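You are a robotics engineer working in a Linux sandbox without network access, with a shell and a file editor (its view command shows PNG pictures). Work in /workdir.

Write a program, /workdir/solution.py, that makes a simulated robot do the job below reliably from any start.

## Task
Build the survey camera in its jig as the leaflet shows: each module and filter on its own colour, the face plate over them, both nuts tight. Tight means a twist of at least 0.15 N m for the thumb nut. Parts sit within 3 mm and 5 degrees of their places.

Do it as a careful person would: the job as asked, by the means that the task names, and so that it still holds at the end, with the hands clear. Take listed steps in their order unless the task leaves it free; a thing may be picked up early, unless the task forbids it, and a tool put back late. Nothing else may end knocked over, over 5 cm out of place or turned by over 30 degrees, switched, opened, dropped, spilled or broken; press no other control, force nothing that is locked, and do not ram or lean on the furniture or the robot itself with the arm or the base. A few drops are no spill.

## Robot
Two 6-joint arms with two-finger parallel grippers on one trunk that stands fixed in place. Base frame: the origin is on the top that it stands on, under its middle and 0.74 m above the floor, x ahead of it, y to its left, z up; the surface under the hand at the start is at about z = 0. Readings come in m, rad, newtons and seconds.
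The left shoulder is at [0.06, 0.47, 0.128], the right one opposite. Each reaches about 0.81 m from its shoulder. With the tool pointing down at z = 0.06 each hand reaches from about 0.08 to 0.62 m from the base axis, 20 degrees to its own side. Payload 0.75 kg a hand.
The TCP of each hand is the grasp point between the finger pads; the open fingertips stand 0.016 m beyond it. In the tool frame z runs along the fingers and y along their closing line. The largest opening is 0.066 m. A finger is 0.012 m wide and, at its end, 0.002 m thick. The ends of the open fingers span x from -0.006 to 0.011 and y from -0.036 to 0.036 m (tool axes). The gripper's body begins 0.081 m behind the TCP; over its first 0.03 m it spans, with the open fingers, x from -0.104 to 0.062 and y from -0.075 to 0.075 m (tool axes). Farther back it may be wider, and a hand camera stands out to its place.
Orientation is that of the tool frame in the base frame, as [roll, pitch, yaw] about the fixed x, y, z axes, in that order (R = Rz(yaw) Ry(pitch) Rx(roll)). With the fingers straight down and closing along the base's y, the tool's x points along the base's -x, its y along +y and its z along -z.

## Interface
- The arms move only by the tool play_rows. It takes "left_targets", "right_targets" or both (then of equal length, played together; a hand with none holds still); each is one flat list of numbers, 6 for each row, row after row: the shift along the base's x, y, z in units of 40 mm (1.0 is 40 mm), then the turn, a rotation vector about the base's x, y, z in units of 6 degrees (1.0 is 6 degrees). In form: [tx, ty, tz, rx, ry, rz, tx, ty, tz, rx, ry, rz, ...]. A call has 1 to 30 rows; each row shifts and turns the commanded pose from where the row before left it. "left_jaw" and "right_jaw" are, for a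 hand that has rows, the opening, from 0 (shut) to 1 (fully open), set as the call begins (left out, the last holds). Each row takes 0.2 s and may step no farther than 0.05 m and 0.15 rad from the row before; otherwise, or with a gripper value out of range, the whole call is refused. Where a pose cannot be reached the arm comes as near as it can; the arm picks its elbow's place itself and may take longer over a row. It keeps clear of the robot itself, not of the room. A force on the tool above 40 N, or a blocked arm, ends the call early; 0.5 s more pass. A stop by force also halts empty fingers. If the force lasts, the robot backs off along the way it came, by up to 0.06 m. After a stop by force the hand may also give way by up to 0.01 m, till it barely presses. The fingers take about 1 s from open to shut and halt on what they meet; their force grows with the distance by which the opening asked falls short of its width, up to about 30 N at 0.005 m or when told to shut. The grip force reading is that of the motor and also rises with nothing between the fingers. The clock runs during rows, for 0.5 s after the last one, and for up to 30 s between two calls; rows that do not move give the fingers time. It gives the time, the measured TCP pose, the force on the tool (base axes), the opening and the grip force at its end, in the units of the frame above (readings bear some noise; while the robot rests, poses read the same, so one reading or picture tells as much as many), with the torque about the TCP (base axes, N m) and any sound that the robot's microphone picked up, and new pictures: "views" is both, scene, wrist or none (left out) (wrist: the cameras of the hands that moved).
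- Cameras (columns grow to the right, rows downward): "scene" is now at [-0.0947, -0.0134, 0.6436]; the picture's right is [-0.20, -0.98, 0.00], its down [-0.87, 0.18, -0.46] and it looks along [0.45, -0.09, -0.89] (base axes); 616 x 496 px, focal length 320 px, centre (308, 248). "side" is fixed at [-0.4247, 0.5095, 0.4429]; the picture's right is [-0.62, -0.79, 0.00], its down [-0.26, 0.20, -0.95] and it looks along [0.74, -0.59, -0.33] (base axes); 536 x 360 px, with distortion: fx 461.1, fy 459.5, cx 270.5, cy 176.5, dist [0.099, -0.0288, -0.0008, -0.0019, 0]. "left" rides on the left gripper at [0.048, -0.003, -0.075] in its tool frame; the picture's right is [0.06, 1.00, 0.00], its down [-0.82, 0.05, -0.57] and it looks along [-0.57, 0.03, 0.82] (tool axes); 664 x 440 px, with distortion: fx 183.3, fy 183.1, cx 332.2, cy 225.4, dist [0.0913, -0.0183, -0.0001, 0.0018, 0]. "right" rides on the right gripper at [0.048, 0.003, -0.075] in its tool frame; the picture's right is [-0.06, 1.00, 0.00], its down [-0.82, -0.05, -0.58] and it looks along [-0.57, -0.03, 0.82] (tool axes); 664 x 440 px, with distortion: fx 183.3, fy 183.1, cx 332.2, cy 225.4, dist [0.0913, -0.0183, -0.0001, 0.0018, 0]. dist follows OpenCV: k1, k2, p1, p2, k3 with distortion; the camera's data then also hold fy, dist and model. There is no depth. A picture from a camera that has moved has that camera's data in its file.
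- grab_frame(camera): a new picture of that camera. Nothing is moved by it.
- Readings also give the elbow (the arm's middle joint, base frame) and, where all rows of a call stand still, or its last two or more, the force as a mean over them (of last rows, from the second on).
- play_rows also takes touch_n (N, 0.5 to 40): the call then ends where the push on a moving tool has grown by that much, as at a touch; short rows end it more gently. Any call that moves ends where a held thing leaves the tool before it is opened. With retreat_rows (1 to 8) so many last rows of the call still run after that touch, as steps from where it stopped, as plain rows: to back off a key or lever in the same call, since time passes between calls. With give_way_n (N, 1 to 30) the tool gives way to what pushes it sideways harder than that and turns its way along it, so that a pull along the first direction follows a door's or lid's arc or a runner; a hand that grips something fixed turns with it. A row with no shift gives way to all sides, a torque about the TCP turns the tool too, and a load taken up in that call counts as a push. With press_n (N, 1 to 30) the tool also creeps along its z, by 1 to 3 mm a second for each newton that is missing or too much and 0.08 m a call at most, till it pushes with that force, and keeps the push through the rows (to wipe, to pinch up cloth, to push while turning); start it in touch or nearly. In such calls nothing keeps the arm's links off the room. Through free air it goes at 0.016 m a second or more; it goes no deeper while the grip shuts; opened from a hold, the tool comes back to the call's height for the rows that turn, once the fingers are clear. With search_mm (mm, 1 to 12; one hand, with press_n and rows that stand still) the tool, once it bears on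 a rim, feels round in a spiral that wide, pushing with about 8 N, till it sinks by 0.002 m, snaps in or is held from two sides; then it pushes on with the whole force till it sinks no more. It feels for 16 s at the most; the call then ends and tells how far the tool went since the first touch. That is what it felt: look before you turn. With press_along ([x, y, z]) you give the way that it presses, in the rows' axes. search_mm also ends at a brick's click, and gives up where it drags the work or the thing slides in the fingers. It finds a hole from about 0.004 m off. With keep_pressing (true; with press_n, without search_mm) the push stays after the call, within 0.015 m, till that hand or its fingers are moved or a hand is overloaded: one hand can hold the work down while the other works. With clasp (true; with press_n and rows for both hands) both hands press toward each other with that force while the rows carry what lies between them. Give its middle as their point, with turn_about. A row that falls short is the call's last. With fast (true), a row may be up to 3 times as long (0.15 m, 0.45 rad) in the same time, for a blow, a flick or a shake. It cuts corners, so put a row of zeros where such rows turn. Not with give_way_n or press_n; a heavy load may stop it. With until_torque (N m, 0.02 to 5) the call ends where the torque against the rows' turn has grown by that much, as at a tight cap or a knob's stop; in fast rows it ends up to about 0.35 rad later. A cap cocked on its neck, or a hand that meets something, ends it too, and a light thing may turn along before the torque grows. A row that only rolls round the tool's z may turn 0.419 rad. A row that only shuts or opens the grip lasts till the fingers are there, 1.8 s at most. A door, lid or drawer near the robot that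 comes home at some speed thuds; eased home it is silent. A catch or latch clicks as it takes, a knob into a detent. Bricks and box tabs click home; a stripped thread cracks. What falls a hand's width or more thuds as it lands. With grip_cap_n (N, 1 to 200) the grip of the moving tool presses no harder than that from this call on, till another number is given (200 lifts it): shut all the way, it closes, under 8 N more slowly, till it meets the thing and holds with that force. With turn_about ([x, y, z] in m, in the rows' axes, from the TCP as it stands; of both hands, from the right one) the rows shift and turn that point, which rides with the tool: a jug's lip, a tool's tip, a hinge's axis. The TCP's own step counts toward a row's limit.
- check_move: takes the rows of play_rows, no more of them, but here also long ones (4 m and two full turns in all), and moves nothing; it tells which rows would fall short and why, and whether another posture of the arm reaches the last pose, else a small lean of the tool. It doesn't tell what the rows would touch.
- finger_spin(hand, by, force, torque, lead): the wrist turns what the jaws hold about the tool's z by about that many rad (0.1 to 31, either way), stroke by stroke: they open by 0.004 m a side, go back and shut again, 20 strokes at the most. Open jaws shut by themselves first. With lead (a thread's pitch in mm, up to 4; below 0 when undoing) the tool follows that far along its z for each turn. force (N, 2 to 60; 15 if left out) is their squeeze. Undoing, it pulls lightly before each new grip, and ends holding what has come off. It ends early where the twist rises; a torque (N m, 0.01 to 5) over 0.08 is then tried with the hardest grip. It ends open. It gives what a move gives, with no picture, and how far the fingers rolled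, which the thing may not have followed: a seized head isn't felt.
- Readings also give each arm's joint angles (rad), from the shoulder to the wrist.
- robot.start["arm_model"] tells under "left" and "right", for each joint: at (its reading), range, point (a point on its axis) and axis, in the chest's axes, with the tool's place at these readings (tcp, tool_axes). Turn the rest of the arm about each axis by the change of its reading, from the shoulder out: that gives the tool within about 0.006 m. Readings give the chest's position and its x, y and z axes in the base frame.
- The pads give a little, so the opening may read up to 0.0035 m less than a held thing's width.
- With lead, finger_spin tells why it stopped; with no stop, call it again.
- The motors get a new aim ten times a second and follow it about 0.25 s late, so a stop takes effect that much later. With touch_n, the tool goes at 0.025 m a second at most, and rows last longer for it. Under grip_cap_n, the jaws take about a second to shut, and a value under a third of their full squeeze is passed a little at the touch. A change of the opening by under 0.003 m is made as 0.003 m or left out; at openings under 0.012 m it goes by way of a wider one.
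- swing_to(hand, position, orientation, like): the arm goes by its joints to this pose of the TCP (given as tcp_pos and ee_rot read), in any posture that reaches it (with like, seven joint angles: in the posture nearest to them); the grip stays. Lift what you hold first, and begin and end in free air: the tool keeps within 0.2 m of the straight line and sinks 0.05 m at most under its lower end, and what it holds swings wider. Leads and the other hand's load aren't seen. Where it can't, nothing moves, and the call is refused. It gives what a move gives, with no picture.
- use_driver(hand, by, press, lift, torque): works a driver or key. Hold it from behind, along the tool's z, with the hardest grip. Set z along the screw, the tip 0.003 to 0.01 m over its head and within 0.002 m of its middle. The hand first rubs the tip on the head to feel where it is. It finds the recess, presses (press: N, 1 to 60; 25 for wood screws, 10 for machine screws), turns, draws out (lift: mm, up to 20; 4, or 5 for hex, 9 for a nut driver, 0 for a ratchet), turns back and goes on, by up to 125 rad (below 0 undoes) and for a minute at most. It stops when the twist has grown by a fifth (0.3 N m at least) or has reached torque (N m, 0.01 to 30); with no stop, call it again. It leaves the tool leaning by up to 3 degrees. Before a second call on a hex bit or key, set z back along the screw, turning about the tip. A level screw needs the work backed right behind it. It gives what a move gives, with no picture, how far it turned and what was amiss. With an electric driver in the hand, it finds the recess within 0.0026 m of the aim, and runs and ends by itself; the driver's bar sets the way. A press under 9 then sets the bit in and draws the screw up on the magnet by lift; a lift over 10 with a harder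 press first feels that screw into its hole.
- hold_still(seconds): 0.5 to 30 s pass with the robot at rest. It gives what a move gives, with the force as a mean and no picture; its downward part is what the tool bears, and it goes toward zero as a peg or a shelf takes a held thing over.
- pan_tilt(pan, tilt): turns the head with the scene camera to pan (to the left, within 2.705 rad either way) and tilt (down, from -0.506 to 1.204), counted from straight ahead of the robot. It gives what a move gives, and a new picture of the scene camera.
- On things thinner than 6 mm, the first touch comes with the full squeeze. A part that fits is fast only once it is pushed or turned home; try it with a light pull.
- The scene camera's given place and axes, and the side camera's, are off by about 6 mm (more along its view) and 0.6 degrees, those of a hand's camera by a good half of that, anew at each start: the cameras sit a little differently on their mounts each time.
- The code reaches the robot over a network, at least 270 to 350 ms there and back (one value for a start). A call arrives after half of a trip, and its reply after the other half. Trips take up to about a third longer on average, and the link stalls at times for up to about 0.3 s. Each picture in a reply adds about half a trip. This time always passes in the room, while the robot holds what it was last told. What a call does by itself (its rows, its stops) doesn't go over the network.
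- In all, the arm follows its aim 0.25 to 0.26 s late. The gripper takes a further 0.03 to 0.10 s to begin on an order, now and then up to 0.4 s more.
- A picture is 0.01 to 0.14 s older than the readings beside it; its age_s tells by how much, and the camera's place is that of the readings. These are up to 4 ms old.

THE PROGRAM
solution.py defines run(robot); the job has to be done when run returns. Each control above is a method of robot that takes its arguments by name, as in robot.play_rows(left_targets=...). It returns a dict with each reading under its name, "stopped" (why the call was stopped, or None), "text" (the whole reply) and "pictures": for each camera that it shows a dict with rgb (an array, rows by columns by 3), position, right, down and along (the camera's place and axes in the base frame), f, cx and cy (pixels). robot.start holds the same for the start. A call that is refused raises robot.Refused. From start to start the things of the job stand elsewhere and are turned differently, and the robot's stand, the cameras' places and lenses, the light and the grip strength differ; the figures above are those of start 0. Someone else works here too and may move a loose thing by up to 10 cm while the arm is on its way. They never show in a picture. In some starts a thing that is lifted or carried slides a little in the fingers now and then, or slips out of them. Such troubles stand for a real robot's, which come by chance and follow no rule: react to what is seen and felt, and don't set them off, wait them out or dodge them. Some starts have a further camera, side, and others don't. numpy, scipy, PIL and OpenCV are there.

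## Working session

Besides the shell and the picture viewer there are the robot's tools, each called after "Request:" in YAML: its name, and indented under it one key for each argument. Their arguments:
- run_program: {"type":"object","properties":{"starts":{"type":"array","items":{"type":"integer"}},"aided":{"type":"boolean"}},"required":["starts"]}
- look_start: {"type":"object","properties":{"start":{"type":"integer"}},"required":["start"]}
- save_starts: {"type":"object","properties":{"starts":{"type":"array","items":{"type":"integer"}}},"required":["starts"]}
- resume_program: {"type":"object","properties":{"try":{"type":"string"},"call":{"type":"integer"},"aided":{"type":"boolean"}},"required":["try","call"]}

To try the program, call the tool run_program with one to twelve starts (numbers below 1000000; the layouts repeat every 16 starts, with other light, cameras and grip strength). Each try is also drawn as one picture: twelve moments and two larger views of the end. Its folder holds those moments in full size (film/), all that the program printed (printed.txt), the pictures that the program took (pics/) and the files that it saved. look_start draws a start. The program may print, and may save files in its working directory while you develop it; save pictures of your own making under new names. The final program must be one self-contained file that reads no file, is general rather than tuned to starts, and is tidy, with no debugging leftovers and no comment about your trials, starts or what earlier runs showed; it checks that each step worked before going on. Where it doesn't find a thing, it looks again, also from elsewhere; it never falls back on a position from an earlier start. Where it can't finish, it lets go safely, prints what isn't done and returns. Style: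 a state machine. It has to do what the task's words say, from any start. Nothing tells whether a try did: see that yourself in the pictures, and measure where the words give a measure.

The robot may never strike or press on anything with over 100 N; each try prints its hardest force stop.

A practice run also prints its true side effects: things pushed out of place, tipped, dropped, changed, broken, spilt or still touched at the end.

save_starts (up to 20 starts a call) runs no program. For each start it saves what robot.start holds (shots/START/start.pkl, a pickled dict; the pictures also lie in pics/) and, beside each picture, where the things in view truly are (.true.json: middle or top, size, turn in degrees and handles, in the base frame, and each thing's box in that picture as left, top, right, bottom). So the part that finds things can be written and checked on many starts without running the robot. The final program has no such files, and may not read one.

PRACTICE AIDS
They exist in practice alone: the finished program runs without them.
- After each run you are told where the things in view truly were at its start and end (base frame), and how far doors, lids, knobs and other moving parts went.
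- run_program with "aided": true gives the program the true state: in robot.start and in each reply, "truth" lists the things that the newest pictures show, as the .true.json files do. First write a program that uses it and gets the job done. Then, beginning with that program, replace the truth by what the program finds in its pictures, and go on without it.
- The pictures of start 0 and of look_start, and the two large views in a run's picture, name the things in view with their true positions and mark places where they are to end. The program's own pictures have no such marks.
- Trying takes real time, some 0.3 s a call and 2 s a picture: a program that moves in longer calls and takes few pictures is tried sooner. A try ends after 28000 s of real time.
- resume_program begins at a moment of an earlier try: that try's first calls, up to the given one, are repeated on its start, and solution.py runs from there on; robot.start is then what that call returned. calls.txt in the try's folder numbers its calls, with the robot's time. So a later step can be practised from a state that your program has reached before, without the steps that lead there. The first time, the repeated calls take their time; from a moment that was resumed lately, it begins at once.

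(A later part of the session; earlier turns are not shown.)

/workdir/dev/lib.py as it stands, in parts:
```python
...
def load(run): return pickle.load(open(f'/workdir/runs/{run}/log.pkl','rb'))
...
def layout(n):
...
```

```bash
cd /workdir && cat dev/lib.py dev/logwrap.py dev/common.py dev/e7.py
```

```text
import glob, pickle, sys, os
for f in sorted(glob.glob('/workdir/src/[a-z]_*.py')): exec(compile(open(f).read(), f, 'exec'))
np.set_printoptions(precision=4, suppress=True, linewidth=200)
from mont import mont
def load(run): return pickle.load(open(f'/workdir/runs/{run}/log.pkl','rb'))
def overlay(view, items, others=(), half=None, size=500, centre=None):
    px=[];ok=[]
    for shape,pose in items:
        e=visible_edges(view,shape,pose,others)
        if len(e.points)==0: continue
        s,f=find_edges(view,e,pose,1.5); p=view.pixel(pose@e.points); px.append(p); ok.append(f&(np.linalg.norm(s-p,axis=1)<.7))
    px=np.vstack(px) if px else np.array([[330,200.]]);ok=np.concatenate(ok) if ok else [False]
    c=(px.min(0)+px.max(0))/2 if centre is None else np.array(centre); half=half or (px.max(0)-px.min(0)).max()/2+10; s=size/(2*half)
    M=np.array([[s,0,size/2-s*c[0]],[0,s,size/2-s*c[1]]])
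    im=cv2.warpAffine((255*(view.rgb[:,:,::-1]/255)**.75).astype(np.uint8),M,(size,size),flags=cv2.INTER_CUBIC)
    for p,o in zip(px,ok): cv2.circle(im,tuple(np.round(M@[*p,1]).astype(int).tolist()),1,(0,255,255) if o else (0,0,255),-1)
    return im
import json
def layout(n):
    out=[]
    srcs=[json.load(open(f))['things'] for f in glob.glob(f'/workdir/shots/{n%16}/pics/*.true.json')]
    for d in glob.glob(f'/workdir/runs/0[12][90]_start{32+n%16}'): srcs+=[r.get('truth') or [] for r in load(os.path.basename(d))]
    for T in srcs:
        for t in T:
            if not any(o['name']==t['name'] and np.linalg.norm(np.array(o['centre'])-t['centre'])<.02 for o in out): out.append(t)
    return out

import pickle
np.set_printoptions(precision=3, suppress=True, linewidth=200)
LOG = []
def say(*a): print(*a, file=open('say.txt', 'a'))
def save(): pickle.dump(LOG, open('log.pkl', 'wb'))
def truth(r, name): return [t for t in r['truth'] if t['name'] == name]
def run(robot):
    try: go(robot)
    finally: save()
def tp(x,y,z,yaw=0,tilt=0): return Pose((x,y,z), turn(Z*yaw*DEG)@turn(-Y*tilt*DEG)@DOWN)
def r1(x, k=1000): return np.round(np.asarray(x)*k, 1)
def setup(robot):
    H = np.array(truth(robot.start, 'camera housing')[0]['centre']); H = Pose.flat(H[0], H[1])
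    A = {h: Arm(robot, h) for h in ('left', 'right')}
    for h, s in (('left', 1), ('right', -1)):
        A[h].anchor()
        A[h].follow([A[h].chain.reach(tp(.3, .47*s, .22))])
    return H, A
HS = housing_shape(('blue', 'green', 'red', 'purple'))
def calib(a, H):
    s = 1 if a.side == 'left' else -1; pics = []
    for yaw in (-150, -80, 0, 50):
        d = turn(Z*yaw*s*DEG)@X
        q = a.chain.reach(tp(H.p[0]+d[0]*.025, H.p[1]+d[1]*.025+s*.01, .11, yaw*s))
        a.follow([q]); v = a.look(); pics.append(v.rgb)
        p, sc = slide_search(v, HS, H, .03 if not a.sightings else .012)
        f = fit(v, HS, p, [.02]*3+[.1]*3, reaches=(5, 4, 3, 2, 1.5, 1.5))
        say('cal', yaw, round(sc,2), round(f.share,2), f.count, r1(H.twist_to(f.pose)), r1(a.q-q), r1(a.friction.state.T).tolist())
        a.sight_housing(v, f, H); LOG.append(('cal', a.side, a.q.copy(), a.reply, f.pose.p, f.pose.R))
    say(a.sight_fingers(pics)); a.calibrate(); say(r1(a.chain.errors))
def fingers(a): return (finger_shape(a.width), a.tool)
def brief(r, h='left'): return (r['time'], r['stopped'], float(r1(r[h+'_grip_width'])), r[h+'_grip_force'], r[h+'_wrist_force'], r[h+'_torque'])
def tr(r, name):
    t = truth(r, name)
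    return [(r1(x['centre']).tolist(), x.get('yaw'), x.get('tilt')) for x in t]
def pick(a, shape, P, yaw, tipz, x=3.6*MM, jaw=.05):
    R = turn(Z*yaw)@DOWN
    def at(P, z): return Pose(np.r_[P.p[:2], z]-R@np.array([x, 0, 16*MM]), R)
    up = a.tool; up.p[2] = max(up.p[2], .115); a.line(up)
    a.follow([a.chain.reach(at(P, .1))], jaw=jaw); a.line(at(P, .05)); v = a.look()
    p, sc = slide_search(v, shape, P, .012); f = fit(v, shape, p, [.01, .01, .002, .01, .01, .1], [fingers(a)])
    say('pick fit', round(sc, 2), round(f.share, 2), f.count, r1(P.twist_to(f.pose))); LOG.append(('pre', a.tool.p, a.tool.R, a.mount.p, a.mount.R, a.reply))
    P = Pose.flat(*f.pose.p[:2], 0, f.pose.yaw)
    a.line(at(P, tipz+.004)); a.line(at(P, tipz)); a.settle(at(P, tipz), .8*MM); say('  at', r1(at(P, tipz).twist_to(a.tool)))
    a.play([a.aim]*2, jaw=0); say('  closed', brief(a.reply, a.side), r1(at(P, tipz).twist_to(a.tool)))
    held = a.tool.inv@P
    a.line(at(P, .09)); v = a.look(); LOG.append(('held', a.tool.p, a.tool.R, a.mount.p, a.mount.R, a.reply))
    p, sc = slide_search(v, shape, a.tool@held, .016, [fingers(a)], stride=MM, axes=(a.tool.R[:,0], a.tool.R[:,2]))
    f = fit(v, shape, p, [.004]*3+[.1, .1, .05], [fingers(a)], reaches=(5,4,3,2,1.5,1.5))
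    say('  held', brief(a.reply, a.side), round(f.share, 2), f.count, r1((a.tool@held).twist_to(f.pose)), 'sig', r1(np.sqrt(np.diag(np.linalg.inv(f.information+np.eye(6)*1e-3)))))
    return a.tool.inv@f.pose
KIND = {'module': (module_shape, .0292, .008, 90), 'filter': (filter_shape, .022, .004, 0), 'plate': (lambda c: plate_shape(), .014, .006, 0), 'nut': (lambda c: nut_shape(), .0235, .003, 0)}
SLOT = dict(zip(('blue', 'green', 'red', 'purple'), CORNERS))
def snap(tag, a): LOG.append((tag, a.side, a.tool.p, a.tool.R, a.mount.p, a.mount.R, a.reply))
def travel(a, T, jaw=None):
    up = a.tool
    if up.p[2] < .1: up.p[2] = .105; a.line(up)
    T = Pose(np.r_[T.p[:2], .105], T.R); q1 = a.chain.reach(T); assert q1 is not None, T.p
    q0 = a.q; p0 = a.tool.p; n = int(max(np.linalg.norm(T.p-p0)/.03, abs(q1[5]-q0[5])/.12, 1))+1; path = []
    for s in np.arange(1, n+1)/n:
        q = q0+(q1-q0)*s; path.append(Chain.solve(a.chain.actual, Pose(p0+(T.p-p0)*s, a.chain.actual(q)[0].R), q))
    a.follow(path, jaw)
def pick2(a, kind, colour, P, yaw, tilt=0):
    mk, w, low, _ = KIND[kind]; shape = mk(colour)
    R = turn(Z*yaw)@turn(-Y*tilt*DEG)@DOWN; x = .5*MM if kind == 'nut' else 3.6*MM
    low += .005*abs(np.sin(tilt*DEG))
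    def at(P, z): return Pose(P.p+Z*z-R@np.array([x, 0, 16*MM]), R)
    travel(a, at(P, .1), w+.018); a.line(at(P, .05)); v = a.look(); snap('pre', a)
    p, sc = slide_search(v, shape, P, .012, [fingers(a)]); f = fit(v, shape, p, [.01, .01, .002, .01, .01, .1], [fingers(a)])
    say('pick', kind, colour, round(sc, 2), round(f.share, 2), f.count, r1(P.twist_to(f.pose)))
    P = Pose.flat(*f.pose.p, f.pose.yaw)
    a.line(at(P, low+.004)); a.line(at(P, low)); a.settle(at(P, low), .8*MM, tries=3); say('  at', r1(at(P, low).twist_to(a.tool)))
    a.play([a.aim]*2, jaw=0); say('  closed', brief(a.reply, a.side))
    held = a.tool.inv@P
    a.line(at(P, .085)); say('  lifted', brief(a.reply, a.side)); assert a.width > w-.004
    return shape, inhand(a, shape, held, [])
def inhand(a, shape, held, others):
    v = a.look(); snap('held', a); others = others+[fingers(a)]
    p, sc = slide_search(v, shape, a.tool@held, .014, others, stride=MM, axes=(a.tool.R[:,0], a.tool.R[:,2]))
    f = fit(v, shape, p, [.003]*3+[.05, .05, .05], others, reaches=(5,4,3,2,1.5,1.5))
    say('  held', round(sc, 2), round(f.share, 2), f.count, r1((a.tool@held).twist_to(f.pose)), 'sig', r1(np.sqrt(np.diag(np.linalg.inv(f.information+np.eye(6)*1e-3)))))
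    return a.tool.inv@f.pose
def rel(a, held, H): P = a.tool@held; return r1(P.p-H.p), r1(P.R[:2,2])
def goalpose(G, held, yaw, period):
    # the part's yaw that brings the tool's yaw nearest to the one asked
    off = wrap(yaw-((G@held.inv).yaw-np.pi))
    return Pose(G.p, turn(Z*(off if period == 0 else np.round(off/period)*period))@G.R)
def look_housing(a, H, built, extra):
    v = a.look(); snap('hover', a)
    shape = list(HS)
    f = fit(v, shape, H, [.002]*3+[.004]*2+[.01], built+extra+[fingers(a)]); say('  housing', round(f.share, 2), f.count, r1(H.twist_to(f.pose)))
    return f.pose if f.count > 60 else H
def go(robot):
    H, A = setup(robot)
    for h in A: calib(A[h], H); travel(A[h], tp(.3, .47 if h == 'left' else -.47, .1)); A[h].line(A[h].tool.moved(Z*.1))
    pickle.dump({h: (A[h].chain.errors, A[h].friction.state, A[h].given_mount.p, A[h].given_mount.R) for h in A}, open('cal.pkl', 'wb'))
    built = []; mods = {}; last = [None]
    def arm(h):
        if last[0] and last[0] != h:
            b = A[last[0]]; travel(b, tp(.3, .47 if b.side == 'left' else -.47, .1)); b.line(b.tool.moved(Z*.1))
        last[0] = h; return A[h]
    T0 = {t['name']+(str(k) if 'nut' in t['name'] else ''): t for k, t in enumerate(robot.start['truth'])}
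    def start(name): t = T0[name]; return Pose.flat(*t['centre'][:2], 0, t['yaw']*DEG)
    for colour in ('green', 'purple', 'red', 'blue'):
        a = arm('left'); name = colour+' camera module'; P = start(name); yaw = wrap(P.yaw, 90*DEG)
        if colour == 'blue': yaw -= 90*DEG
        shape, held = pick2(a, 'module', colour, P, yaw); i, j = SLOT[colour]
        G = goalpose(Pose.flat(i*PITCH, j*PITCH, FLOOR), held, -90*DEG if j < 0 else 0, 90*DEG)
        def over(Hc, z): return (Hc@G).moved(Z*z)@held.inv
        travel(a, over(H, .05)); a.line(over(H, .022)); Hc = look_housing(a, H, built, [(shape, a.tool@held)]); held = inhand(a, shape, held, built+[(HS, Hc)])
        a.line(over(Hc, .016)); a.settle(over(Hc, .016), .6*MM, held.p, 3); say('  hover', rel(a, held, Hc))
        z = max(0, RIM+.0015-(over(Hc, 0)@TIP)[2]); a.line(over(Hc, z), pace=.15); a.look(); say('  down', z, rel(a, held, Hc), tr(a.reply, name))
        a.play([a.aim]*2, jaw=.038); a.line(a.tool.moved(Z*.045)); v = a.look(); snap('after', a)
        f = fit(v, shape, Hc@G, [.002]*3+[.05]*3, built+[(HS, Hc), fingers(a)]); say('  after', round(f.share, 2), f.count, r1((Hc@G).twist_to(f.pose)), tr(a.reply, name), tr(a.reply, 'camera housing'))
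        built.append((shape, f.pose)); mods[colour] = (shape, Hc.inv@f.pose)
    for colour, h, pyaw, tilt, gyaw in (('red', 'left', -50, 0, -50), ('blue', 'right', 55, 10, 65), ('green', 'right', 40, 0, 40), ('purple', 'right', 50, 0, 90)):
        a = arm(h); name = colour+' lens filter'
        shape, held = pick2(a, 'filter', colour, start(name), pyaw*DEG, tilt)
        M = H@mods[colour][1]; G = goalpose(Pose.flat(*M.p[:2], M.p[2]+BODY), held, gyaw*DEG, 0)
        def over(z): return G.moved(Z*z)@held.inv
        travel(a, over(.05)); a.line(over(.038)); Hc = look_housing(a, H, built, [(shape, a.tool@held)]); rest = [b for b in built if b[0] is not mods[colour][0]]
        f = fit(a.view, mods[colour][0], Hc@mods[colour][1], [.001]*3+[.01, .01, .03], rest+[(HS, Hc), fingers(a), (shape, a.tool@held)]); say('  module', round(f.share, 2), f.count, r1(M.twist_to(f.pose)))
        held = inhand(a, shape, held, built+[(HS, Hc)]); G.p = f.pose@(Z*BODY)
        a.line(over(.016)); a.settle(over(.016), .5*MM, held.p, 4); a.look(); snap('low', a); say('  hover', rel(a, held, G), tr(a.reply, name), tr(a.reply, colour+' camera module'))
        a.line(over(-.002), pace=.15); a.look(); snap('down', a); say('  down', rel(a, held, G), tr(a.reply, name), brief(a.reply, h))
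        a.play([a.aim]*2, jaw=.032); a.line(a.tool.moved(Z*.04)); v = a.look(); snap('after', a)
        f = fit(v, shape, G, [.002]*3+[.05]*3, built+[(HS, Hc), fingers(a)]); say('  after', round(f.share, 2), f.count, r1(G.twist_to(f.pose)), tr(a.reply, name), tr(a.reply, 'camera housing'))
        built.append((shape, Pose(G.p)))
    a = arm('right'); name = 'face plate'; P = start(name)
    shape, held = pick2(a, 'plate', None, P, wrap(P.yaw, 180*DEG))
    G = goalpose(Pose.flat(0, 0, POST_TOP, 90*DEG), held, 90*DEG, 180*DEG)
    def over(Hc, z): return (Hc@G).moved(Z*z)@held.inv
    travel(a, over(H, .05)); a.line(over(H, .03)); held = inhand(a, shape, held, built+[(HS, H)]); Hc = Pose(Hc.p, Hc.R)
    a.line(over(Hc, .021)); a.settle(over(Hc, .021), .5*MM, held.p, 4); a.look(); snap('low', a); say('  hover', rel(a, held, Hc), tr(a.reply, name))
    a.line(over(Hc, -.002), pace=.15); a.look(); snap('down', a); say('  down', rel(a, held, Hc), tr(a.reply, name), brief(a.reply, a.side))
    a.play([a.aim]*2, jaw=.024); a.line(a.tool.moved(Z*.04)); v = a.look(); snap('after', a)
    f = fit(v, shape, Hc@G, [.002]*3+[.05]*3, built+[(HS, Hc), fingers(a)]); say('  after', round(f.share, 2), f.count, r1((Hc@G).twist_to(f.pose)), tr(a.reply, name), tr(a.reply, 'camera housing'))
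    built.append((shape, f.pose)); plate = (shape, f.pose)
    for name, side in zip([k for k in T0 if 'nut' in k], (-1, 1)):
        a = arm('left'); shape, held = pick2(a, 'nut', None, start(name), -60*DEG)
        G = goalpose(Pose.flat(H.p[0], H.p[1]+side*STUD, STUD_TOP), held, -70*DEG, 0)
        def over(z): return G.moved(Z*z)@held.inv
        travel(a, over(.05)); a.line(over(.025)); held = inhand(a, shape, held, built+[(HS, H)])
        f = fit(a.view, *plate, [.002]*3+[.004, .004, .01], built[:-1]+[(HS, H), fingers(a), (shape, a.tool@held)]); say('  plate', round(f.share, 2), f.count, r1(plate[1].twist_to(f.pose)))
        G.p[:2] = min((f.pose@(X*s*STUD) for s in (-1, 1)), key=lambda p: np.linalg.norm(p-G.p))[:2]
        a.line(over(.004)); a.settle(over(.004), .5*MM, held.p, 4); a.look(); snap('low', a); say('  hover', rel(a, held, G), tr(a.reply, 'thumb nut'))
        a.line(over(-.006), pace=.15); a.look(); snap('down', a); say('  down', rel(a, held, G), tr(a.reply, 'thumb nut'), brief(a.reply))
        for k in range(5):
            a.read(robot.finger_spin(hand='left', by=6.28, lead=1.5, torque=.3)); say('  spin', rel(a, held, G), brief(a.reply), [x for x in a.reply['text'].split('\n') if not x.startswith(('left_', 'right_', 'chest', 'head', 'time'))])
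            r = robot.grab_frame(camera='left'); say('     ', tr(r, 'thumb nut'))
            if a.reply['stopped']: break
        a.aim = a.q.copy(); a.line(a.tool.moved(Z*.04), jaw=.036); a.anchor(); a.look(); snap('after', a)
        say('  after', tr(a.reply, 'thumb nut'), tr(a.reply, 'camera housing'))
```

```bash
cd /workdir && cat dev/sv.py dev/e10.py dev/e7lib.py && ls runs && cat runs/012_start20/say.txt | cut -c1-220 | head -130
```

```text
from lib import *
import time
for d in sorted(glob.glob('/workdir/runs/019*')+glob.glob('/workdir/runs/020*')):
    L=load(os.path.basename(d)); t0=time.process_time(); S=Survey(View(L[0]['pictures']['scene'])); T=layout(int(d[-2:]))
    def tt(n): return [t for t in T if t['name']==n]
    le=S.leaflet(); t1=time.process_time(); h=S.housing(); t2=time.process_time()
    t=(tt('leaflet')+[dict(yaw=-90,centre=[0.0965,0,0])])[0]; yaw=(t['yaw']+90)*DEG; foot=np.array(t['centre'][:2])-.0965*np.array([np.cos(yaw),np.sin(yaw)])
    print(d[-2:],'leaf',le and ((le.p[:2]-foot)*1000).round(),le and round((le.yaw-yaw)/DEG),'H',h and ((h[0].p-tt('camera housing')[0]['centre'])[:2]*1000).round(),h and round(h[0].yaw/DEG),h and ''.join(c[0] for c in h[1]),end=' ')
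    P=S.plate(np.ones(GROUND.shape[:2],bool)); t=tt('face plate')[0]; t3=time.process_time()
    print('plate',P and ((P.p-t['centre'])[:2]*1000).round(),P and round(wrap(P.yaw/DEG-t['yaw'],180)), 'T',np.round([t1-t0,t2-t1,t3-t2],1))
    known=[(JIG+[block('',.106,.106,0,RIM+.003)],h[0]),(plate_shape(),P),([block('',.3,.44,0,.002,.15)],le)]
    for c in COLOURS+('gold',):
        out=[]
        for p,a,v,o in S.patches(c,known):
            if not(-.1<p.p[0]<.62 and abs(p.p[1])<.7): continue
            t=min(T,key=lambda t:np.linalg.norm((t['centre']-p.p)[:2])); e=np.linalg.norm((t['centre']-p.p)[:2])
            nm=t['name'].split()[-1][:3] if e<.03 and (c in t['name'] or c=='gold' and 'nut' in t['name']) else 'XX%s'%p.p[:2].round(2)
            out.append(f'{nm} {a*1e6:.0f} {v:.2f} {o:.1f} e{e*1000:.0f}')
        print('    ',c[:2],'; '.join(out),end=' |')
    print()
def nut(r): return [t for t in tr(r, 'thumb nut') if t[0][0] > 200], tr(r, 'camera housing')
def roll(a, by, rate=.4, **o):
    n = int(np.ceil(abs(by)/rate)); return a.play([a.aim+np.eye(6)[5]*by*(k+1)/n for k in range(n)], **o)
def extra(r): return [x for x in r['text'].split('\n') if not x.startswith(('left_', 'right_', 'chest', 'head', 'time'))]
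def go(robot):
    a = revive(robot, 'left'); shape = nut_shape(); H = Pose.flat(.288, .02); S = np.array([.288, -.048, .055])
    built = [(HS, H)]+[(filter_shape(c), (H@Pose.flat(i*PITCH, j*PITCH, .0425))) for c, (i, j) in SLOT.items()]
    plate = [plate_shape(), Pose.flat(.288, .0205, POST_TOP, 90*DEG)]
    held = inhand(a, shape, Pose((.0005, 0, .019), DOWN.T), []); say(held.p, nut(a.reply))
    held = Pose(held.p, DOWN.T)
    def over(z, hp=None): R = turn(Z*wrap(a.tool.yaw-np.pi))@DOWN; return Pose(S+(0, 0, z)-R@(held.p if hp is None else hp), R)
    N = [Pose(S)]
    def see(tag, N0=None):
        v = a.look(); snap(tag, a); N0 = N0 or N[0]
        f = fit(v, plate[0], plate[1], [.002]*3+[.004, .004, .01], built+[fingers(a), (shape, N0)])
        g = fit(v, shape, N0, [.002]*3+[.01, .01, .01], built+[fingers(a), (plate[0], f.pose)])
        st = f.pose@(-X*STUD)
        say(tag, 'plate', round(f.share, 2), f.count, r1(st-S), 'nut', round(g.share, 2), g.count, 'rel', r1(g.pose.p-st), 'inhand', r1((a.tool.inv@g.pose).p), nut(a.reply), brief(a.reply), r1(a.aim-a.q))
        return st, g.pose
    roll(a, 2.85-a.aim[5]); a.line(over(.012)); st, _ = see('above', a.tool@held); S[:2] = st[:2]
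    a.line(over(.004)); a.settle(over(.004), .4*MM, held.p, 5); see('hover', a.tool@held)
    fs = (a.friction.state.copy(), a.friction.spread.copy())
    a.line(over(-.003), pace=.15); a.friction.state, a.friction.spread = fs; see('down', a.tool@held)
    roll(a, -2.85, .3); see('half', a.tool@held); roll(a, -2.85, .3); st, N[0] = see('full', a.tool@held)
    hp = np.array([.001, 0, .020])
    for k in range(9):
        a.aim = a.q+a.friction.lag(0)
        a.play([a.aim]*1, jaw=.032); a.anchor(); roll(a, 2.85-a.aim[5]); st, N[0] = see('open%d' % k)
        S[:2] = N[0].p[:2]; z = N[0].p[2]-S[2]
        a.settle(over(z, hp), .8*MM, hp, 3); say('   settled', r1(over(z, hp).twist_to(a.tool)))
        a.play([a.aim]*1, jaw=0); say('   closed', brief(a.reply))
        slow = N[0].p[2]-st[2]-SHEET < 1.3*MM
        ok = roll(a, -5.7, .08 if slow else .4, until_torque=.25); say('   rolled', slow, a.q[5], brief(a.reply), extra(a.reply))
        st, N[0] = see('end%d' % k)
        if not ok: break
    say(a.reply['text'])
    if not ok:
        a.anchor()
        for k in range(12):
            roll(a, -.02); say('  more', round(a.q[5], 3), brief(a.reply), r1(a.aim-a.q), extra(a.reply))
        see('last')
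    a.play([a.aim]*1, jaw=.036); a.aim = a.q+a.friction.lag(0); a.anchor(); a.line(a.tool.moved(Z*.04)); see('up')
KIND = {'module': (module_shape, .0292, .008, 90), 'filter': (filter_shape, .022, .004, 0), 'plate': (lambda c: plate_shape(), .014, .006, 0), 'nut': (lambda c: nut_shape(), .0235, .003, 0)}
SLOT = dict(zip(('blue', 'green', 'red', 'purple'), CORNERS))
def snap(tag, a): LOG.append((tag, a.side, a.tool.p, a.tool.R, a.mount.p, a.mount.R, a.reply))
def travel(a, T, jaw=None):
    up = a.tool
    if up.p[2] < .1: up.p[2] = .105; a.line(up)
    T = Pose(np.r_[T.p[:2], .105], T.R); q1 = a.chain.reach(T); assert q1 is not None, T.p
    q0 = a.q; p0 = a.tool.p; n = int(max(np.linalg.norm(T.p-p0)/.03, abs(q1[5]-q0[5])/.12, 1))+1; path = []
    for s in np.arange(1, n+1)/n:
        q = q0+(q1-q0)*s; path.append(Chain.solve(a.chain.actual, Pose(p0+(T.p-p0)*s, a.chain.actual(q)[0].R), q))
    a.follow(path, jaw)
def pick2(a, kind, colour, P, yaw, tilt=0):
    mk, w, low, _ = KIND[kind]; shape = mk(colour)
    R = turn(Z*yaw)@turn(-Y*tilt*DEG)@DOWN; x = .5*MM if kind == 'nut' else 3.6*MM
    low += .005*abs(np.sin(tilt*DEG))
    def at(P, z): return Pose(P.p+Z*z-R@np.array([x, 0, 16*MM]), R)
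    travel(a, at(P, .1), w+.018); a.line(at(P, .05)); v = a.look(); snap('pre', a)
    p, sc = slide_search(v, shape, P, .012, [fingers(a)]); f = fit(v, shape, p, [.01, .01, .002, .01, .01, .1], [fingers(a)])
    say('pick', kind, colour, round(sc, 2), round(f.share, 2), f.count, r1(P.twist_to(f.pose)))
    P = Pose.flat(*f.pose.p, f.pose.yaw)
    a.line(at(P, low+.004)); a.line(at(P, low)); a.settle(at(P, low), .8*MM, tries=3); say('  at', r1(at(P, low).twist_to(a.tool)))
    a.play([a.aim]*2, jaw=0); say('  closed', brief(a.reply, a.side))
    held = a.tool.inv@P
    a.line(at(P, .085)); say('  lifted', brief(a.reply, a.side)); assert a.width > w-.004
    return shape, inhand(a, shape, held, [])
def inhand(a, shape, held, others):
    v = a.look(); snap('held', a); others = others+[fingers(a)]
    p, sc = slide_search(v, shape, a.tool@held, .014, others, stride=MM, axes=(a.tool.R[:,0], a.tool.R[:,2]))
    f = fit(v, shape, p, [.003]*3+[.05, .05, .05], others, reaches=(5,4,3,2,1.5,1.5))
    say('  held', round(sc, 2), round(f.share, 2), f.count, r1((a.tool@held).twist_to(f.pose)), 'sig', r1(np.sqrt(np.diag(np.linalg.inv(f.information+np.eye(6)*1e-3)))))
    return a.tool.inv@f.pose
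def rel(a, held, H): P = a.tool@held; return r1(P.p-H.p), r1(P.R[:2,2])
def goalpose(G, held, yaw, period):
    # the part's yaw that brings the tool's yaw nearest to the one asked
    off = wrap(yaw-((G@held.inv).yaw-np.pi))
    return Pose(G.p, turn(Z*(off if period == 0 else np.round(off/period)*period))@G.R)
def look_housing(a, H, built, extra):
    v = a.look(); snap('hover', a)
    shape = list(HS)
    f = fit(v, shape, H, [.002]*3+[.004]*2+[.01], built+extra+[fingers(a)]); say('  housing', round(f.share, 2), f.count, r1(H.twist_to(f.pose)))
    return f.pose if f.count > 60 else H
CAL={'left': [[-0.005554038851969429, -0.0018265632469682245, 0.0036500945598801184, 0.03961026923456642, 0.023627635363623452, 0.008590678259725905, 0.0, -0.00564036109855864, 0.0009142703301204181, -0.00018922148486244294, -0.0006390920856210073, 1.0812646942583982e-07, 0.008918361223950379, 0.0033196001064306974, -0.00012569804227683575, -0.000729178006893804, 0.001652831133255225, 0.00034753865184217257, 0.0007834166471883102, -0.0018606226169292786, 0.00387390156107926, 0.0008869902280600486, -0.006627802599170818, -0.004510179196286225], [[-0.005555374817863931, 0.001925058624379626], [-0.008027305218947088, 0.014616108185517234], [-0.0075777600973150816, 0.0026072721381952086], [0.0002173268626134851, 0.0015712209539361505], [0.0013784493274810552, 0.001707798051538871], [-0.003686870736237235, 0.0019710889983066897]], [0.04792161319172056, -0.003452382866010739, -0.07350084568261872], [[0.058701009967681815, -0.8173601459419736, -0.5731287667309068], [0.9982737130520747, 0.046943733778629766, 0.03529702095285138], [-0.0019455739510493748, -0.5742113528002015, 0.8187047923747387]]], 'right': [[-0.009902129580194872, 0.0009290212581353276, -0.009224920763290002, 0.05868766460829266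, 0.002249320291586762, 0.028664327286835548, 0.0, -0.0025833544764657626, -0.001463695061773189, -0.00033409482761978396, -0.000383466168992273, -1.0464438817071536e-07, 0.001345067763462899, -0.005793906924468156, -0.0011673365710333213, 0.0006686439830624518, 0.0017014104244906885, -0.0006192008535288264, -0.009369689624570611, -0.00168451133963159, 0.004897172655469159, 0.007754868453387401, 0.0009757981664704667, -0.0013927527431762071], [[-0.0002235143065730615, 0.0020564385888300362], [-0.001134326092243513, 0.019609538438456132], [-0.012092304627352954, 0.004850811902587402], [0.000305218667224568, 0.0014065402540637587], [0.004991754585504473, 0.0019819408679897332], [0.0007941195963350582, 0.002003267466094548]], [0.04980566554079954, 0.002875015707033781, -0.07420196396062953], [[-0.05887421911608705, -0.8173825824505189, -0.5730789999903958], [0.998264598713016, -0.0489376732743535, -0.03275507732907084], [-0.0012717231663209028, -0.574012907556105, 0.8188452629643621]]]}
def revive(robot, h):
    a = Arm(robot, h); a.chain.errors = np.array(CAL[h][0]); a.friction.state = np.array(CAL[h][1]); a.given_mount = Pose(CAL[h][2], CAL[h][3])
    a.aim = a.q+a.friction.lag(0); a.anchor(); return a
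def nut(r): return [t for t in tr(r, 'thumb nut') if t[0][0] > 200], tr(r, 'camera housing')
002_start1
003_start1
004_start1
005_start0
005_start4
005_start7
006_start1
006_start4
007_start1
007_start4
008_start4
009_start4
010_start4
011_start4
012_start20
013_start20
014_start20
014_start5
015_start20
015_start5
016_start20
017_start20
018_start20
019_start32
019_start33
019_start34
019_start35
019_start36
019_start37
019_start38
019_start39
019_start40
019_start41
019_start42
019_start43
020_start44
020_start45
020_start46
020_start47
cal -150 0.56 0.92 674 [  3.8  -8.9   3.4  -1.7 -53.8 -25.8] [ 10.7  26.6 -18.4  -1.9  13.3  14.5] [[6.1, -18.7, 3.6, 2.6, -8.1, 5.6], [1.8, 11.7, 3.3, 1.5, 2.2, 1.9]]
cal -80 0.75 0.95 700 [ 0.3  2.2 -0.   5.3  5.3 -0.3] [ 6.2  4.8  3.8  4.1 -2.5  5.4] [[0.3, -22.1, 0.8, -0.9, -5.9, 2.6], [1.9, 10.8, 3.4, 1.5, 2.3, 1.9]]
cal 0 0.82 0.95 701 [-0.   0.2  0.3 -3.6  0.2 -0.2] [ -0.2   9.7  12.   -2.2 -12.5  -0.9] [[0.1, -27.9, -7.6, 1.2, 4.0, 2.9], [1.9, 14.6, 2.3, 1.6, 1.7, 1.9]]
cal 50 0.83 0.96 670 [-0.1 -0.1  0.4 -2.3  2.   0.6] [-0.3  4.4 -6.2  1.   5.7 -0.3] [[0.3, -31.2, -2.8, 0.2, -1.2, 3.0], [1.9, 14.9, 2.5, 1.6, 1.7, 1.9]]
True
[-5.6 -1.8  3.7 39.6 23.6  8.6  0.  -5.6  0.9 -0.2 -0.6  0.   8.9  3.3 -0.1 -0.7  1.7  0.3  0.8 -1.9  3.9  0.9 -6.6 -4.5]
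cal -150 0.57 0.96 676 [ 15.4  -7.2   4.  -36.  -47.9  41.4] [ -6.7   8.6  28.1   0.1 -10.4  -7.3] [[3.4, -13.3, -17.7, 0.4, 9.5, 2.4], [2.1, 18.2, 4.9, 1.5, 2.2, 2.0]]
cal -80 0.84 0.96 706 [-10.5   0.1   0.2   8.2  -0.6   2.2] [  3.3   7.3 -10.8   0.3   9.2   1.6] [[0.2, -18.9, -10.5, 0.2, 2.5, 1.3], [2.1, 17.4, 4.8, 1.5, 2.0, 2.0]]
cal 0 0.72 0.95 702 [-0.9 -0.2 -0.1  2.1 -4.9  0.8] [-1.4  6.7  6.7  2.8 -5.1  0.7] [[1.4, -23.2, -15.5, -2.4, 6.9, 0.9], [2.1, 19.7, 4.4, 1.4, 1.9, 2.0]]
cal 50 0.82 0.96 648 [ 0.2 -0.   0.1 -1.  -0.8  0.9] [ 1.3  6.  -8.8 -2.9  5.  -1.8] [[0.1, -27.8, -9.5, 0.3, 2.7, 1.9], [2.1, 20.0, 4.5, 1.4, 1.9, 2.0]]
True
[-9.9  0.9 -9.2 58.7  2.2 28.7  0.  -2.6 -1.5 -0.3 -0.4 -0.   1.3 -5.8 -1.2  0.7  1.7 -0.6 -9.4 -1.7  4.9  7.8  1.  -1.4]
pick module green 0.7 0.86 146 [ 1.8  0.8  0.9  8.7 -2.  -6.8]
  at [-0.5  0.  -1.1  0.5  0.5  0.3]
  closed (86.5, None, 28.6, 33.6, [4.3, -5.7, 3.9], [0.29, 0.34, 0.08])
  lifted (89.0, None, 28.6, 33.1, [1.6, -0.3, -0.2], [0.17, 0.24, 0.01])
  held 0.74 0.9 116 [ 0.7  0.  -1.1  4.7  2.5  3.6] sig [0.1 0.1 0.1 3.2 2.8 3.6]
  housing 0.88 421 [-0.2  0.  -0.1  1.1 -0.1 -0.2]
  held 0.75 0.85 94 [-0.7  0.2  0.3 -3.7 22.3  0.6] sig [0.1 0.1 0.1 2.8 4.8 3.8]
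  hover (array([ 24.1, -23.7,  30.9]), array([ 2. , -4.5]))
  down 0.0063509058741360175 (array([ 24.9, -25. ,  25.6]), array([-1.9,  1. ])) [([313.0, -5.0, 45.0], -180.0, 1)]
  after 0.86 73 [-0.6  0.5  1.3  2.1  2.   5.4] [([313.0, -5.0, 36.0], -180.0, 0)] [([288.0, 20.0, 32.0], -90.0, 0)]
pick module purple 0.66 0.94 155 [2.5 0.6 0.9 9.3 2.8 6.2]
  at [ 0.1  0.2  0.4 -5.3  1.   0.7]
  closed (131.6, None, 28.6, 32.8, [2.7, -1.2, 0.1], [0.16, 0.17, 0.01])
  lifted (134.0, None, 28.6, 33.6, [-3.3, -0.1, -3.0], [-0.04, -0.06, -0.01])
  held 0.71 0.84 114 [ 0.9  0.2 -0.7  2.7  2.   0.6] sig [0.1 0.1 0.1 3.1 2.9 4.2]
  housing 0.9 400 [-0.3  0.4 -0.2  0.7  0.5  4.7]
  held 0.7 0.78 102 [ 0.3  0.5  0.7 -2.3 -8.5  2.9] sig [0.1 0.1 0.1 3.  3.4 3.5]
  hover (array([-25.3, -24.5,  31.4]), array([ 2.6, -2.6]))
  down 0.005661916980283364 (array([-25. , -24.4,  20.8]), array([ 2.4, -5.8])) [([263.0, -5.0, 40.0], -180.0, 1)]
  after 0.91 77 [-0.8  1.   1.2  3.8  5.3 -3.9] [([263.0, -4.0, 36.0], -180.0, 0)] [([288.0, 20.0, 32.0], -90.0, 0)]
pick module red 0.82 0.93 155 [ 1.5 -0.6  0.5 -5.2  2.2 -6.5]
  at [-1.  -0.1 -0.4  0.   2.1  0.3]
  closed (183.2, None, 28.6, 32.9, [5.2, -5.0, -0.3], [0.16, 0.09, -0.02])
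  lifted (185.6, None, 28.6, 32.8, [0.2, 0.4, -4.1], [-0.23, -0.16, -0.01])
  held 0.78 0.93 121 [ 0.   0.5 -1.  -1.2  4.2  8.2] sig [0.1 0.1 0.1 3.  2.6 3.4]
  housing 0.93 201 [-0.1  0.5  0.   1.4  0.1  3.2]
  held 0.82 0.85 91 [-0.2 -0.2  0.4 -4.3 -1.2  5.7] sig [0.1 0.1 0.1 4.5 2.6 3.7]
  hover (array([-25.6,  25. ,  31.7]), array([ 0.1, -0.8]))
  down 0.005744001934066257 (array([-24.7,  23.6,  22. ]), array([0.1, 2.2])) [([263.0, 44.0, 42.0], 90.0, 0)]
  after 0.91 86 [  1.6  -1.2  -0.7 -10.9 -26.   -6.9] [([263.0, 44.0, 36.0], 90.0, 0)] [([288.0, 20.0, 32.0], -90.0, 0)]
pick module blue 0.71 0.79 134 [ 0.9  0.6  1.2 -2.4 -8.   5.7]
  at [ 0.4 -0.4  0.2 -2.   2.8 -1.3]
  closed (224.4, None, 28.6, 33.1, [1.0, -3.9, 0.6], [0.29, 0.12, 0.03])
  lifted (226.8, None, 28.6, 32.7, [0.4, 5.0, -3.6], [-0.28, 0.02, -0.05])
  held 0.64 0.88 121 [ 0.7 -0.6 -1.5  5.8  5.4 -6.4] sig [0.1 0.1 0.1 2.9 3.  3.4]
  housing 0.91 243 [ 0.4 -0.4  0.1  1.8 -0.3  3.8]
  held 0.8 0.83 94 [-0.1 -0.3 -0.  -9.7  3.5  3.7] sig [0.1 0.2 0.1 5.1 2.7 4.2]
  hover (array([24.8, 25.3, 31.2]), array([ 3.4, -5. ]))
  down 0.004040457410546074 (array([24.8, 25.8, 20.1]), array([-2.9, -2.3])) [([313.0, 46.0, 40.0], 91.0, 1)]
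  after 0.72 79 [ 0.4  1.5  0.1 14.2 -2.4  4.1] [([313.0, 46.0, 36.0], 90.0, 0)] [([288.0, 20.0, 32.0], -90.0, 0)]
pick filter red 0.97 1.0 60 [ 0.4 -1.3 -0.9  2.2  0.8  0. ]
  at [ 0.3 -0.7 -0.2 -1.2  0.2 -3.4]
  closed (273.1, None, 27.5, 33.0, [7.5, -8.4, 0.2], [0.16, 0.18, 0.0])
  lifted (275.7, None, 27.5, 32.5, [-6.6, 7.7, -5.0], [-0.28, -0.16, -0.02])
  held 0.99 1.0 41 [ 0.1 -0.2 -0.2 -0.4  4.7  0. ] sig [    0.1     0.1     0.2   330.2   175.1 31620.3]
  housing 0.97 146 [ 0.3  0.3 -0.1  0.9  0.2  7.1]
  module 0.89 54 [ -1.1  -0.3   1.3 -35.7   8.9  -0. ]
  held 0.98 0.82 27 [ -0.3   0.4   2.  -94.1 -78.7  -0.5] sig [    0.1     0.1     0.5  1592.   1307.1 31555.3]
  hover (array([-0.6, -1. , 15.5]), array([-0.1,  5. ])) [([263.0, 43.0, 67.0], -166.0, 7)] [([263.0, 45.0, 36.0], 90.0, 0)]
  down (array([ 0.3, -1. ,  1.8]), array([-1.5, -1.5])) [([263.0, 44.0, 53.0], -165.0, 2)] (300.5, None, 27.5, 32.9, [-0.7, 1.4, 3.3], [0.08, -0.09, -0.01])
  after 1.0 6 [ 0.3 -0.2 -0.2  2.8 -4.8  0. ] [([263.0, 44.0, 52.0], -165.0, 0)] [([288.0, 20.0, 32.0], -90.0, 0)]
pick filter blue 0.85 0.94 58 [-0.   0.3  0.9  3.3 -0.7 -0.1]
  at [ 0.9  1.2  1.9  4.2 -3.3 -1.1]
  closed (334.2, None, 20.7, 32.9, [3.4, 5.2, 0.6], [-0.22, 0.17, -0.03])
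  lifted (336.6, None, 20.7, 33.4, [0.6, 1.0, -2.6], [0.19, -0.05, 0.01])
  held 0.83 1.0 39 [ 0.7  0.8 -0.5 10.3 -9.7  0.1] sig [    0.1     0.1     0.2    27.2   199.5 31621.7]
  housing 0.92 262 [-0.1  0.2 -0.1 -1.2 -0.5  6.2]
  module 0.96 50 [-0.4 -0.4  0.5  8.2  0.3  5. ]
  held 0.9 1.0 31 [  0.1   0.    0.2  18.1 -15.7  -0. ] sig [    0.1     0.1     0.2   492.    608.7 31612.3]
  hover (array([-0.2,  0.4, 16.3]), array([-0.2, -0.8])) [([313.0, 47.0, 68.0], 44.0, 2)] [([313.0, 46.0, 36.0], 90.0, 0)]
  down (array([0.3, 1.1, 1.2]), array([-1. ,  1.3])) [([314.0, 47.0, 53.0], 44.0, 2)] (359.6, None, 20.7, 33.1, [-0.7, -2.5, 0.5], [0.16, -0.06, 0.05])
  after 1.0 13 [ 0.1  0.   0.7  5.6 -1.8 -0. ] [([313.0, 46.0, 52.0], 46.0, 0)] [([288.0, 20.0, 32.0], -90.0, 0)]
pick filter green 0.94 0.98 58 [ 1.5  0.3  1.6 -5.7  1.5 -0.1]
  at [ 1.3  0.1  1.3  1.4 -1.4 -0. ]
  closed (382.7, None, 20.7, 32.9, [1.3, 1.3, 0.8], [-0.24, 0.21, 0.01])
  lifted (385.2, None, 20.7, 33.0, [-1.4, -1.2, -2.9], [0.17, -0.24, 0.01])
  held 0.92 1.0 36 [ 0.9 -0.2 -1.3 -4.9 15.2 -0. ] sig [    0.      0.      0.9   453.9   239.2 31618.5]
  housing 0.89 271 [ 0.4  0.3  0.  -0.7  0.8  6.3]
  module 1.0 33 [ 0.3  0.  -0.2  5.2  1.7  4.7]
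  held 0.93 1.0 24 [ -0.   -0.1  -0.1 -30.7  -1.6   0.1] sig [    0.1     0.1     0.7    63.5  1031.7 31605.8]
  hover (array([ 0. , -0.2, 14.4]), array([1.8, 1.5])) [([313.0, -5.0, 67.0], 167.0, 2)] [([313.0, -5.0, 36.0], -179.0, 0)]
  down (array([ 0.6, -0.4,  0. ]), array([0.7, 0.2])) [([313.0, -5.0, 53.0], 167.0, 2)] (408.7, None, 20.7, 32.9, [-3.0, -5.6, -2.9], [0.29, -0.04, 0.0])
  after 1.0 12 [  0.5  -0.9   1.5 -19.3 -40.7  -0.1] [([313.0, -5.0, 52.0], 167.0, 0)] [([288.0, 20.0, 32.0], -90.0, 0)]
pick filter purple 0.91 0.98 58 [ 1.2 -0.4  1.4  1.1 -3.7  0. ]
  at [ 0.5  0.4  0.4 -1.1  1.8  4.3]
  closed (425.4, None, 20.7, 32.7, [4.7, 6.7, -0.2], [-0.18, 0.16, -0.03])
  lifted (428.2, None, 20.7, 33.2, [1.0, 0.4, -0.1], [-0.06, 0.03, -0.03])
  held 0.92 0.94 31 [  0.1  -0.   -1.8 -11.8  29.    0.6] sig [    0.1     0.1     1.6  1105.1  1445.2 31570.4]
  housing 0.95 134 [ 0.2 -0.   0.   0.4  1.3  6.2]
  module 0.95 36 [ 0.6 -0.3 -1.2  9.5  0.8  6.1]
  held 0.98 0.9 19 [  0.2  -0.4   1.4   3.3 -34.1   0.1] sig [    0.1     0.1     1.8   228.3    70.  31622.2]
  hover (array([ 1. ,  0.8, 16.2]), array([-4. , -4.8])) [([264.0, -3.0, 67.0], 129.0, 2)] [([263.0, -5.0, 36.0], -179.0, 0)]
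  down (array([1. , 2.7, 6.7]), array([ -7.8, -16.4])) [([264.0, -2.0, 59.0], 134.0, 17)] (451.7, None, 20.7, 32.7, [-2.2, -5.8, -0.1], [0.33, 0.01, -0.03])
  after 0.9 9 [ 0.4  0.8 -1.  22.2 32.4 -0.5] [([264.0, -5.0, 52.0], 129.0, 0)] [([288.0, 20.0, 32.0], -90.0, 0)]
pick plate None 0.81 0.98 326 [  2.6  -0.7   0.4  -1.   -5.  -11.1]
  at [-0.4 -0.4  0.9 -1.5  2.   0. ]
  closed (470.2, None, 15.0, 32.8, [3.6, 3.2, -0.4], [-0.19, -0.06, -0.02])
  lifted (472.7, None, 15.0, 33.0, [-4.5, -1.7, -2.4], [0.21, -0.14, -0.03])
  held 0.72 0.96 217 [ 0.3 -0.6  0.2  1.6 -5.   2.3] sig [0.  0.  0.  1.7 0.8 0.9]
  held 0.9 0.92 198 [-0.  -0.  -0.  -0.6  0.1  1.5] sig [0.  0.  0.  0.8 1.5 1. ]
  hover (array([-0.2,  0.1, 64.6]), array([ 2.7, -1.1])) [([288.0, 21.0, 78.0], 90.0, 0)]
  down (array([-0. ,  0.7, 45.1]), array([ 0.6, -4.6])) [([288.0, 21.0, 59.0], 90.0, 0)] (494.6, None, 15.0, 32.8, [-0.9, -1.0, -1.4], [-0.05, -0.04, -0.02])
  after 0.87 205 [ 0.1  0.9  0.3  3.7 -3.3 -1.2] [([288.0, 21.0, 59.0], 90.0, 0)] [([288.0, 20.0, 32.0], -90.0, 0)]
pick nut None 0.87 0.71 41 [ 1.6  0.5  1.3  6.1 -0.3  3.2]
  at [-0.6  0.1 -0.6 -2.4  2.2  1.1]
  closed (520.2, None, 22.8, 33.0, [2.2, -2.4, 1.2], [-0.09, -0.02, 0.0])
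  lifted (522.9, None, 22.8, 32.7, [1.8, -2.2, 2.0], [0.22, 0.27, 0.01])
  held 0.88 0.93 40 [ 0.  -0.  -1.  10.4  9.5  0. ] sig [    0.1     0.1     0.1   151.6   186.4 31621.7]
  held 0.97 1.0 40 [ 0.1  0.2  0.1  8.7 -5.4 -0.1] sig [    0.1     0.1     0.1   108.2   633.6 31616. ]
  plate 0.91 179 [-0.5  0.2  0.2 -4.   1.   2.4]
  hover (array([-1.1,  1.3,  0.3]), array([3.1, 0. ])) [([288.0, -47.0, 65.0], 51.0, 6), ([158.0, 188.0, 11.0], 167.0, 0)]
  down (array([-0.4,  0.1,  0.5]), array([-0.7,  4.7])) [([289.0, -48.0, 66.0], 51.0, 0), ([158.0, 188.0, 11.0], 167.0, 0)] (544.5, None, 22.8, 33.4, [-4.4, 12.7, -2.4], [-0.03, 0.03, 0.02])
  spin (array([-0.7, -6. , 10.6]), array([-24.4,  60.1])) (572.8, 'the grip shut on nothing', 0.0, 26.2, [-0.4, 2.0, -0.9], [-0.05, -0.07, 0.03]) ['fingers rolled: 2.618', 'strokes: 2', 'stopped: the grip shut on nothing
      [([269.0, -154.0, 11.0], 23.0, 64), ([158.0, 188.0, 11.0], 167.0, 0)]
  after [([269.0, -154.0, 11.0], 23.0, 64), ([158.0, 188.0, 11.0], 167.0, 0)] [([288.0, 20.0, 32.0], -90.0, 0)]
pick nut None 0.93 0.84 49 [1.  1.3 0.7 5.9 1.5 0.9]
  at [-0.4  0.3 -0.4  2.  -2.   1.1]
  closed (598.1, None, 22.1, 33.5, [0.4, -0.8, -1.1], [0.15, 0.1, 0.04])
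  lifted (600.7, None, 22.1, 32.5, [1.2, -0.1, -1.1], [0.28, 0.1, -0.01])
  held 0.89 0.9 37 [-0.2 -0.4 -0.9  6.9 10.5 -0. ] sig [    0.2     0.1     0.1   375.7   134.1 31620.1]
  held 0.93 0.95 38 [-0.4  0.6  1.  -3.1  5.9  0.1] sig [    0.2     0.1     0.1   341.6   146.3 31620.5]
  plate 0.72 127 [ 0.5 -1.3  0.7 -4.1  1.8  3.3]
  hover (array([-0. ,  0.4,  4. ]), array([ 0.9, -0.6])) [([269.0, -154.0, 11.0], 23.0, 64), ([288.0, 87.0, 69.0], 157.0, 1)]
  down (array([ 0.5,  0.6, -0.3]), array([-1.7,  2.2])) [([269.0, -154.0, 11.0], 23.0, 64), ([289.0, 88.0, 65.0], 157.0, 0)] (618.4, None, 22.1, 33.2, [-0.9, 0.5, 4.4], [0.24, -0.03, 0.04])
  spin (array([ 2. , -2.6, -2.7]), array([-5.2, 14.7])) (677.1, None, 66.0, 0.0, [1.4, -1.6, 3.6], [0.18, 0.16, 0.08]) ['fingers rolled: 6.283', 'strokes: 4']
      [([269.0, -154.0, 11.0], 23.0, 64), ([288.0, 88.0, 64.0], 159.0, 0)]
  spin (array([ 0.4, -3.2, -5.7]), array([-3.8, 16.8])) (729.4, None, 66.0, 0.0, [2.5, -4.5, 2.4], [0.28, 0.08, -0.05]) ['fingers rolled: 6.283', 'strokes: 4']
      [([269.0, -154.0, 11.0], 23.0, 64), ([287.0, 88.0, 63.0], 158.0, 0)]
```

View /workdir/start0/pics/000_scene.png

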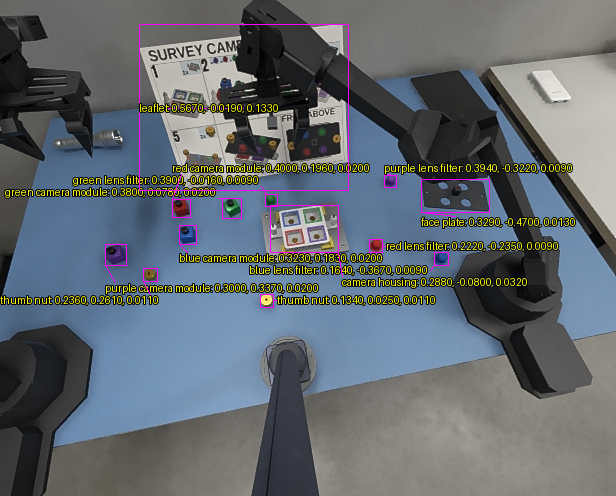

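```bash
cd /workdir/dev && cat mont.py && cat > t.py <<'EOF'
from lib import *
ims=[]
for d in sorted(glob.glob('/workdir/runs/019*')+glob.glob('/workdir/runs/020*')):
    L=load(os.path.basename(d)); im=L[0]['pictures']['scene']['rgb'][20:340,30:590,::-1]
    ims.append(cv2.resize(im,(476,272),interpolation=cv2.INTER_AREA))
cv2.imwrite('/workdir/view/m16.png',np.vstack([np.hstack(ims[i*4:i*4+4]) for i in range(4)]))
names=set()
for n in range(16):
    T=layout(n); names|={t['name'] for t in T}
    P=[t for t in T if any(k in t['name'] for k in('module','filter','nut','plate'))]
    d=sorted((np.linalg.norm(np.array(a['centre'][:2])-b['centre'][:2]),a['name'].split()[-1],b['name'].split()[-1]) for i,a in enumerate(P) for b in P[:i])
    print(n,len(P),[(round(x*1000),a,b) for x,a,b in d[:2]])
print(names)
EOF
python t.py
```

```text
import sys, cv2, numpy as np
def mont(files, out, cols=2, crop=None, scale=1, label=True):
    ims=[]
    for f in files:
        im=cv2.imread(f) if isinstance(f,str) else f
        if crop: im=im[crop[1]:crop[3],crop[0]:crop[2]]
        if scale!=1: im=cv2.resize(im,None,fx=scale,fy=scale,interpolation=cv2.INTER_CUBIC if scale>1 else cv2.INTER_AREA)
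        im=im.copy()
        if label and isinstance(f,str): cv2.putText(im,f.split('/')[-1][:-4],(4,16),0,0.55,(0,255,255),1)
        ims.append(im)
    h=max(i.shape[0] for i in ims); w=max(i.shape[1] for i in ims)
    ims=[cv2.copyMakeBorder(i,0,h-i.shape[0],0,w-i.shape[1],0) for i in ims]
    while len(ims)%cols: ims.append(np.zeros_like(ims[0]))
    cv2.imwrite(out,np.vstack([np.hstack(ims[i:i+cols]) for i in range(0,len(ims),cols)]))
if __name__=='__main__':
    import argparse
    a=argparse.ArgumentParser(); a.add_argument('dir'); a.add_argument('names',nargs='+'); a.add_argument('-c',type=int,default=2); a.add_argument('-s',type=float,default=1); a.add_argument('-r',default=None); a.add_argument('-o',default='view/a.png')
    a=a.parse_args()
    import glob
    fs=[f for n in a.names for f in sorted(glob.glob(f'{a.dir}/{n}*.png'))]
    mont(fs,a.o,a.c,[int(x) for x in a.r.split(',')] if a.r else None,a.s)
0 11 [(78, 'module', 'module'), (95, 'filter', 'module')]
1 11 [(62, 'filter', 'filter'), (83, 'nut', 'module')]
2 11 [(64, 'nut', 'nut'), (87, 'filter', 'module')]
3 11 [(61, 'nut', 'filter'), (98, 'nut', 'module')]
4 11 [(65, 'nut', 'module'), (79, 'nut', 'module')]
5 11 [(97, 'nut', 'module'), (99, 'filter', 'filter')]
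6 11 [(99, 'nut', 'module'), (104, 'filter', 'module')]
7 11 [(76, 'module', 'filter'), (77, 'filter', 'module')]
8 11 [(72, 'nut', 'module'), (86, 'module', 'module')]
9 11 [(60, 'filter', 'filter'), (71, 'nut', 'module')]
10 11 [(64, 'nut', 'module'), (105, 'module', 'module')]
11 11 [(52, 'module', 'module'), (101, 'nut', 'module')]
12 11 [(72, 'filter', 'filter'), (94, 'module', 'module')]
13 11 [(63, 'nut', 'nut'), (69, 'nut', 'filter')]
14 11 [(60, 'module', 'module'), (76, 'module', 'filter')]
15 11 [(68, 'nut', 'module'), (90, 'filter', 'module')]
{'red lens filter', 'leaflet', 'thumb nut', 'face plate', 'red camera module', 'blue camera module', 'camera housing', 'purple camera module', 'power bank', 'green lens filter', 'green camera module', 'tablet computer', 'purple lens filter', 'torch', 'blue lens filter'}
```

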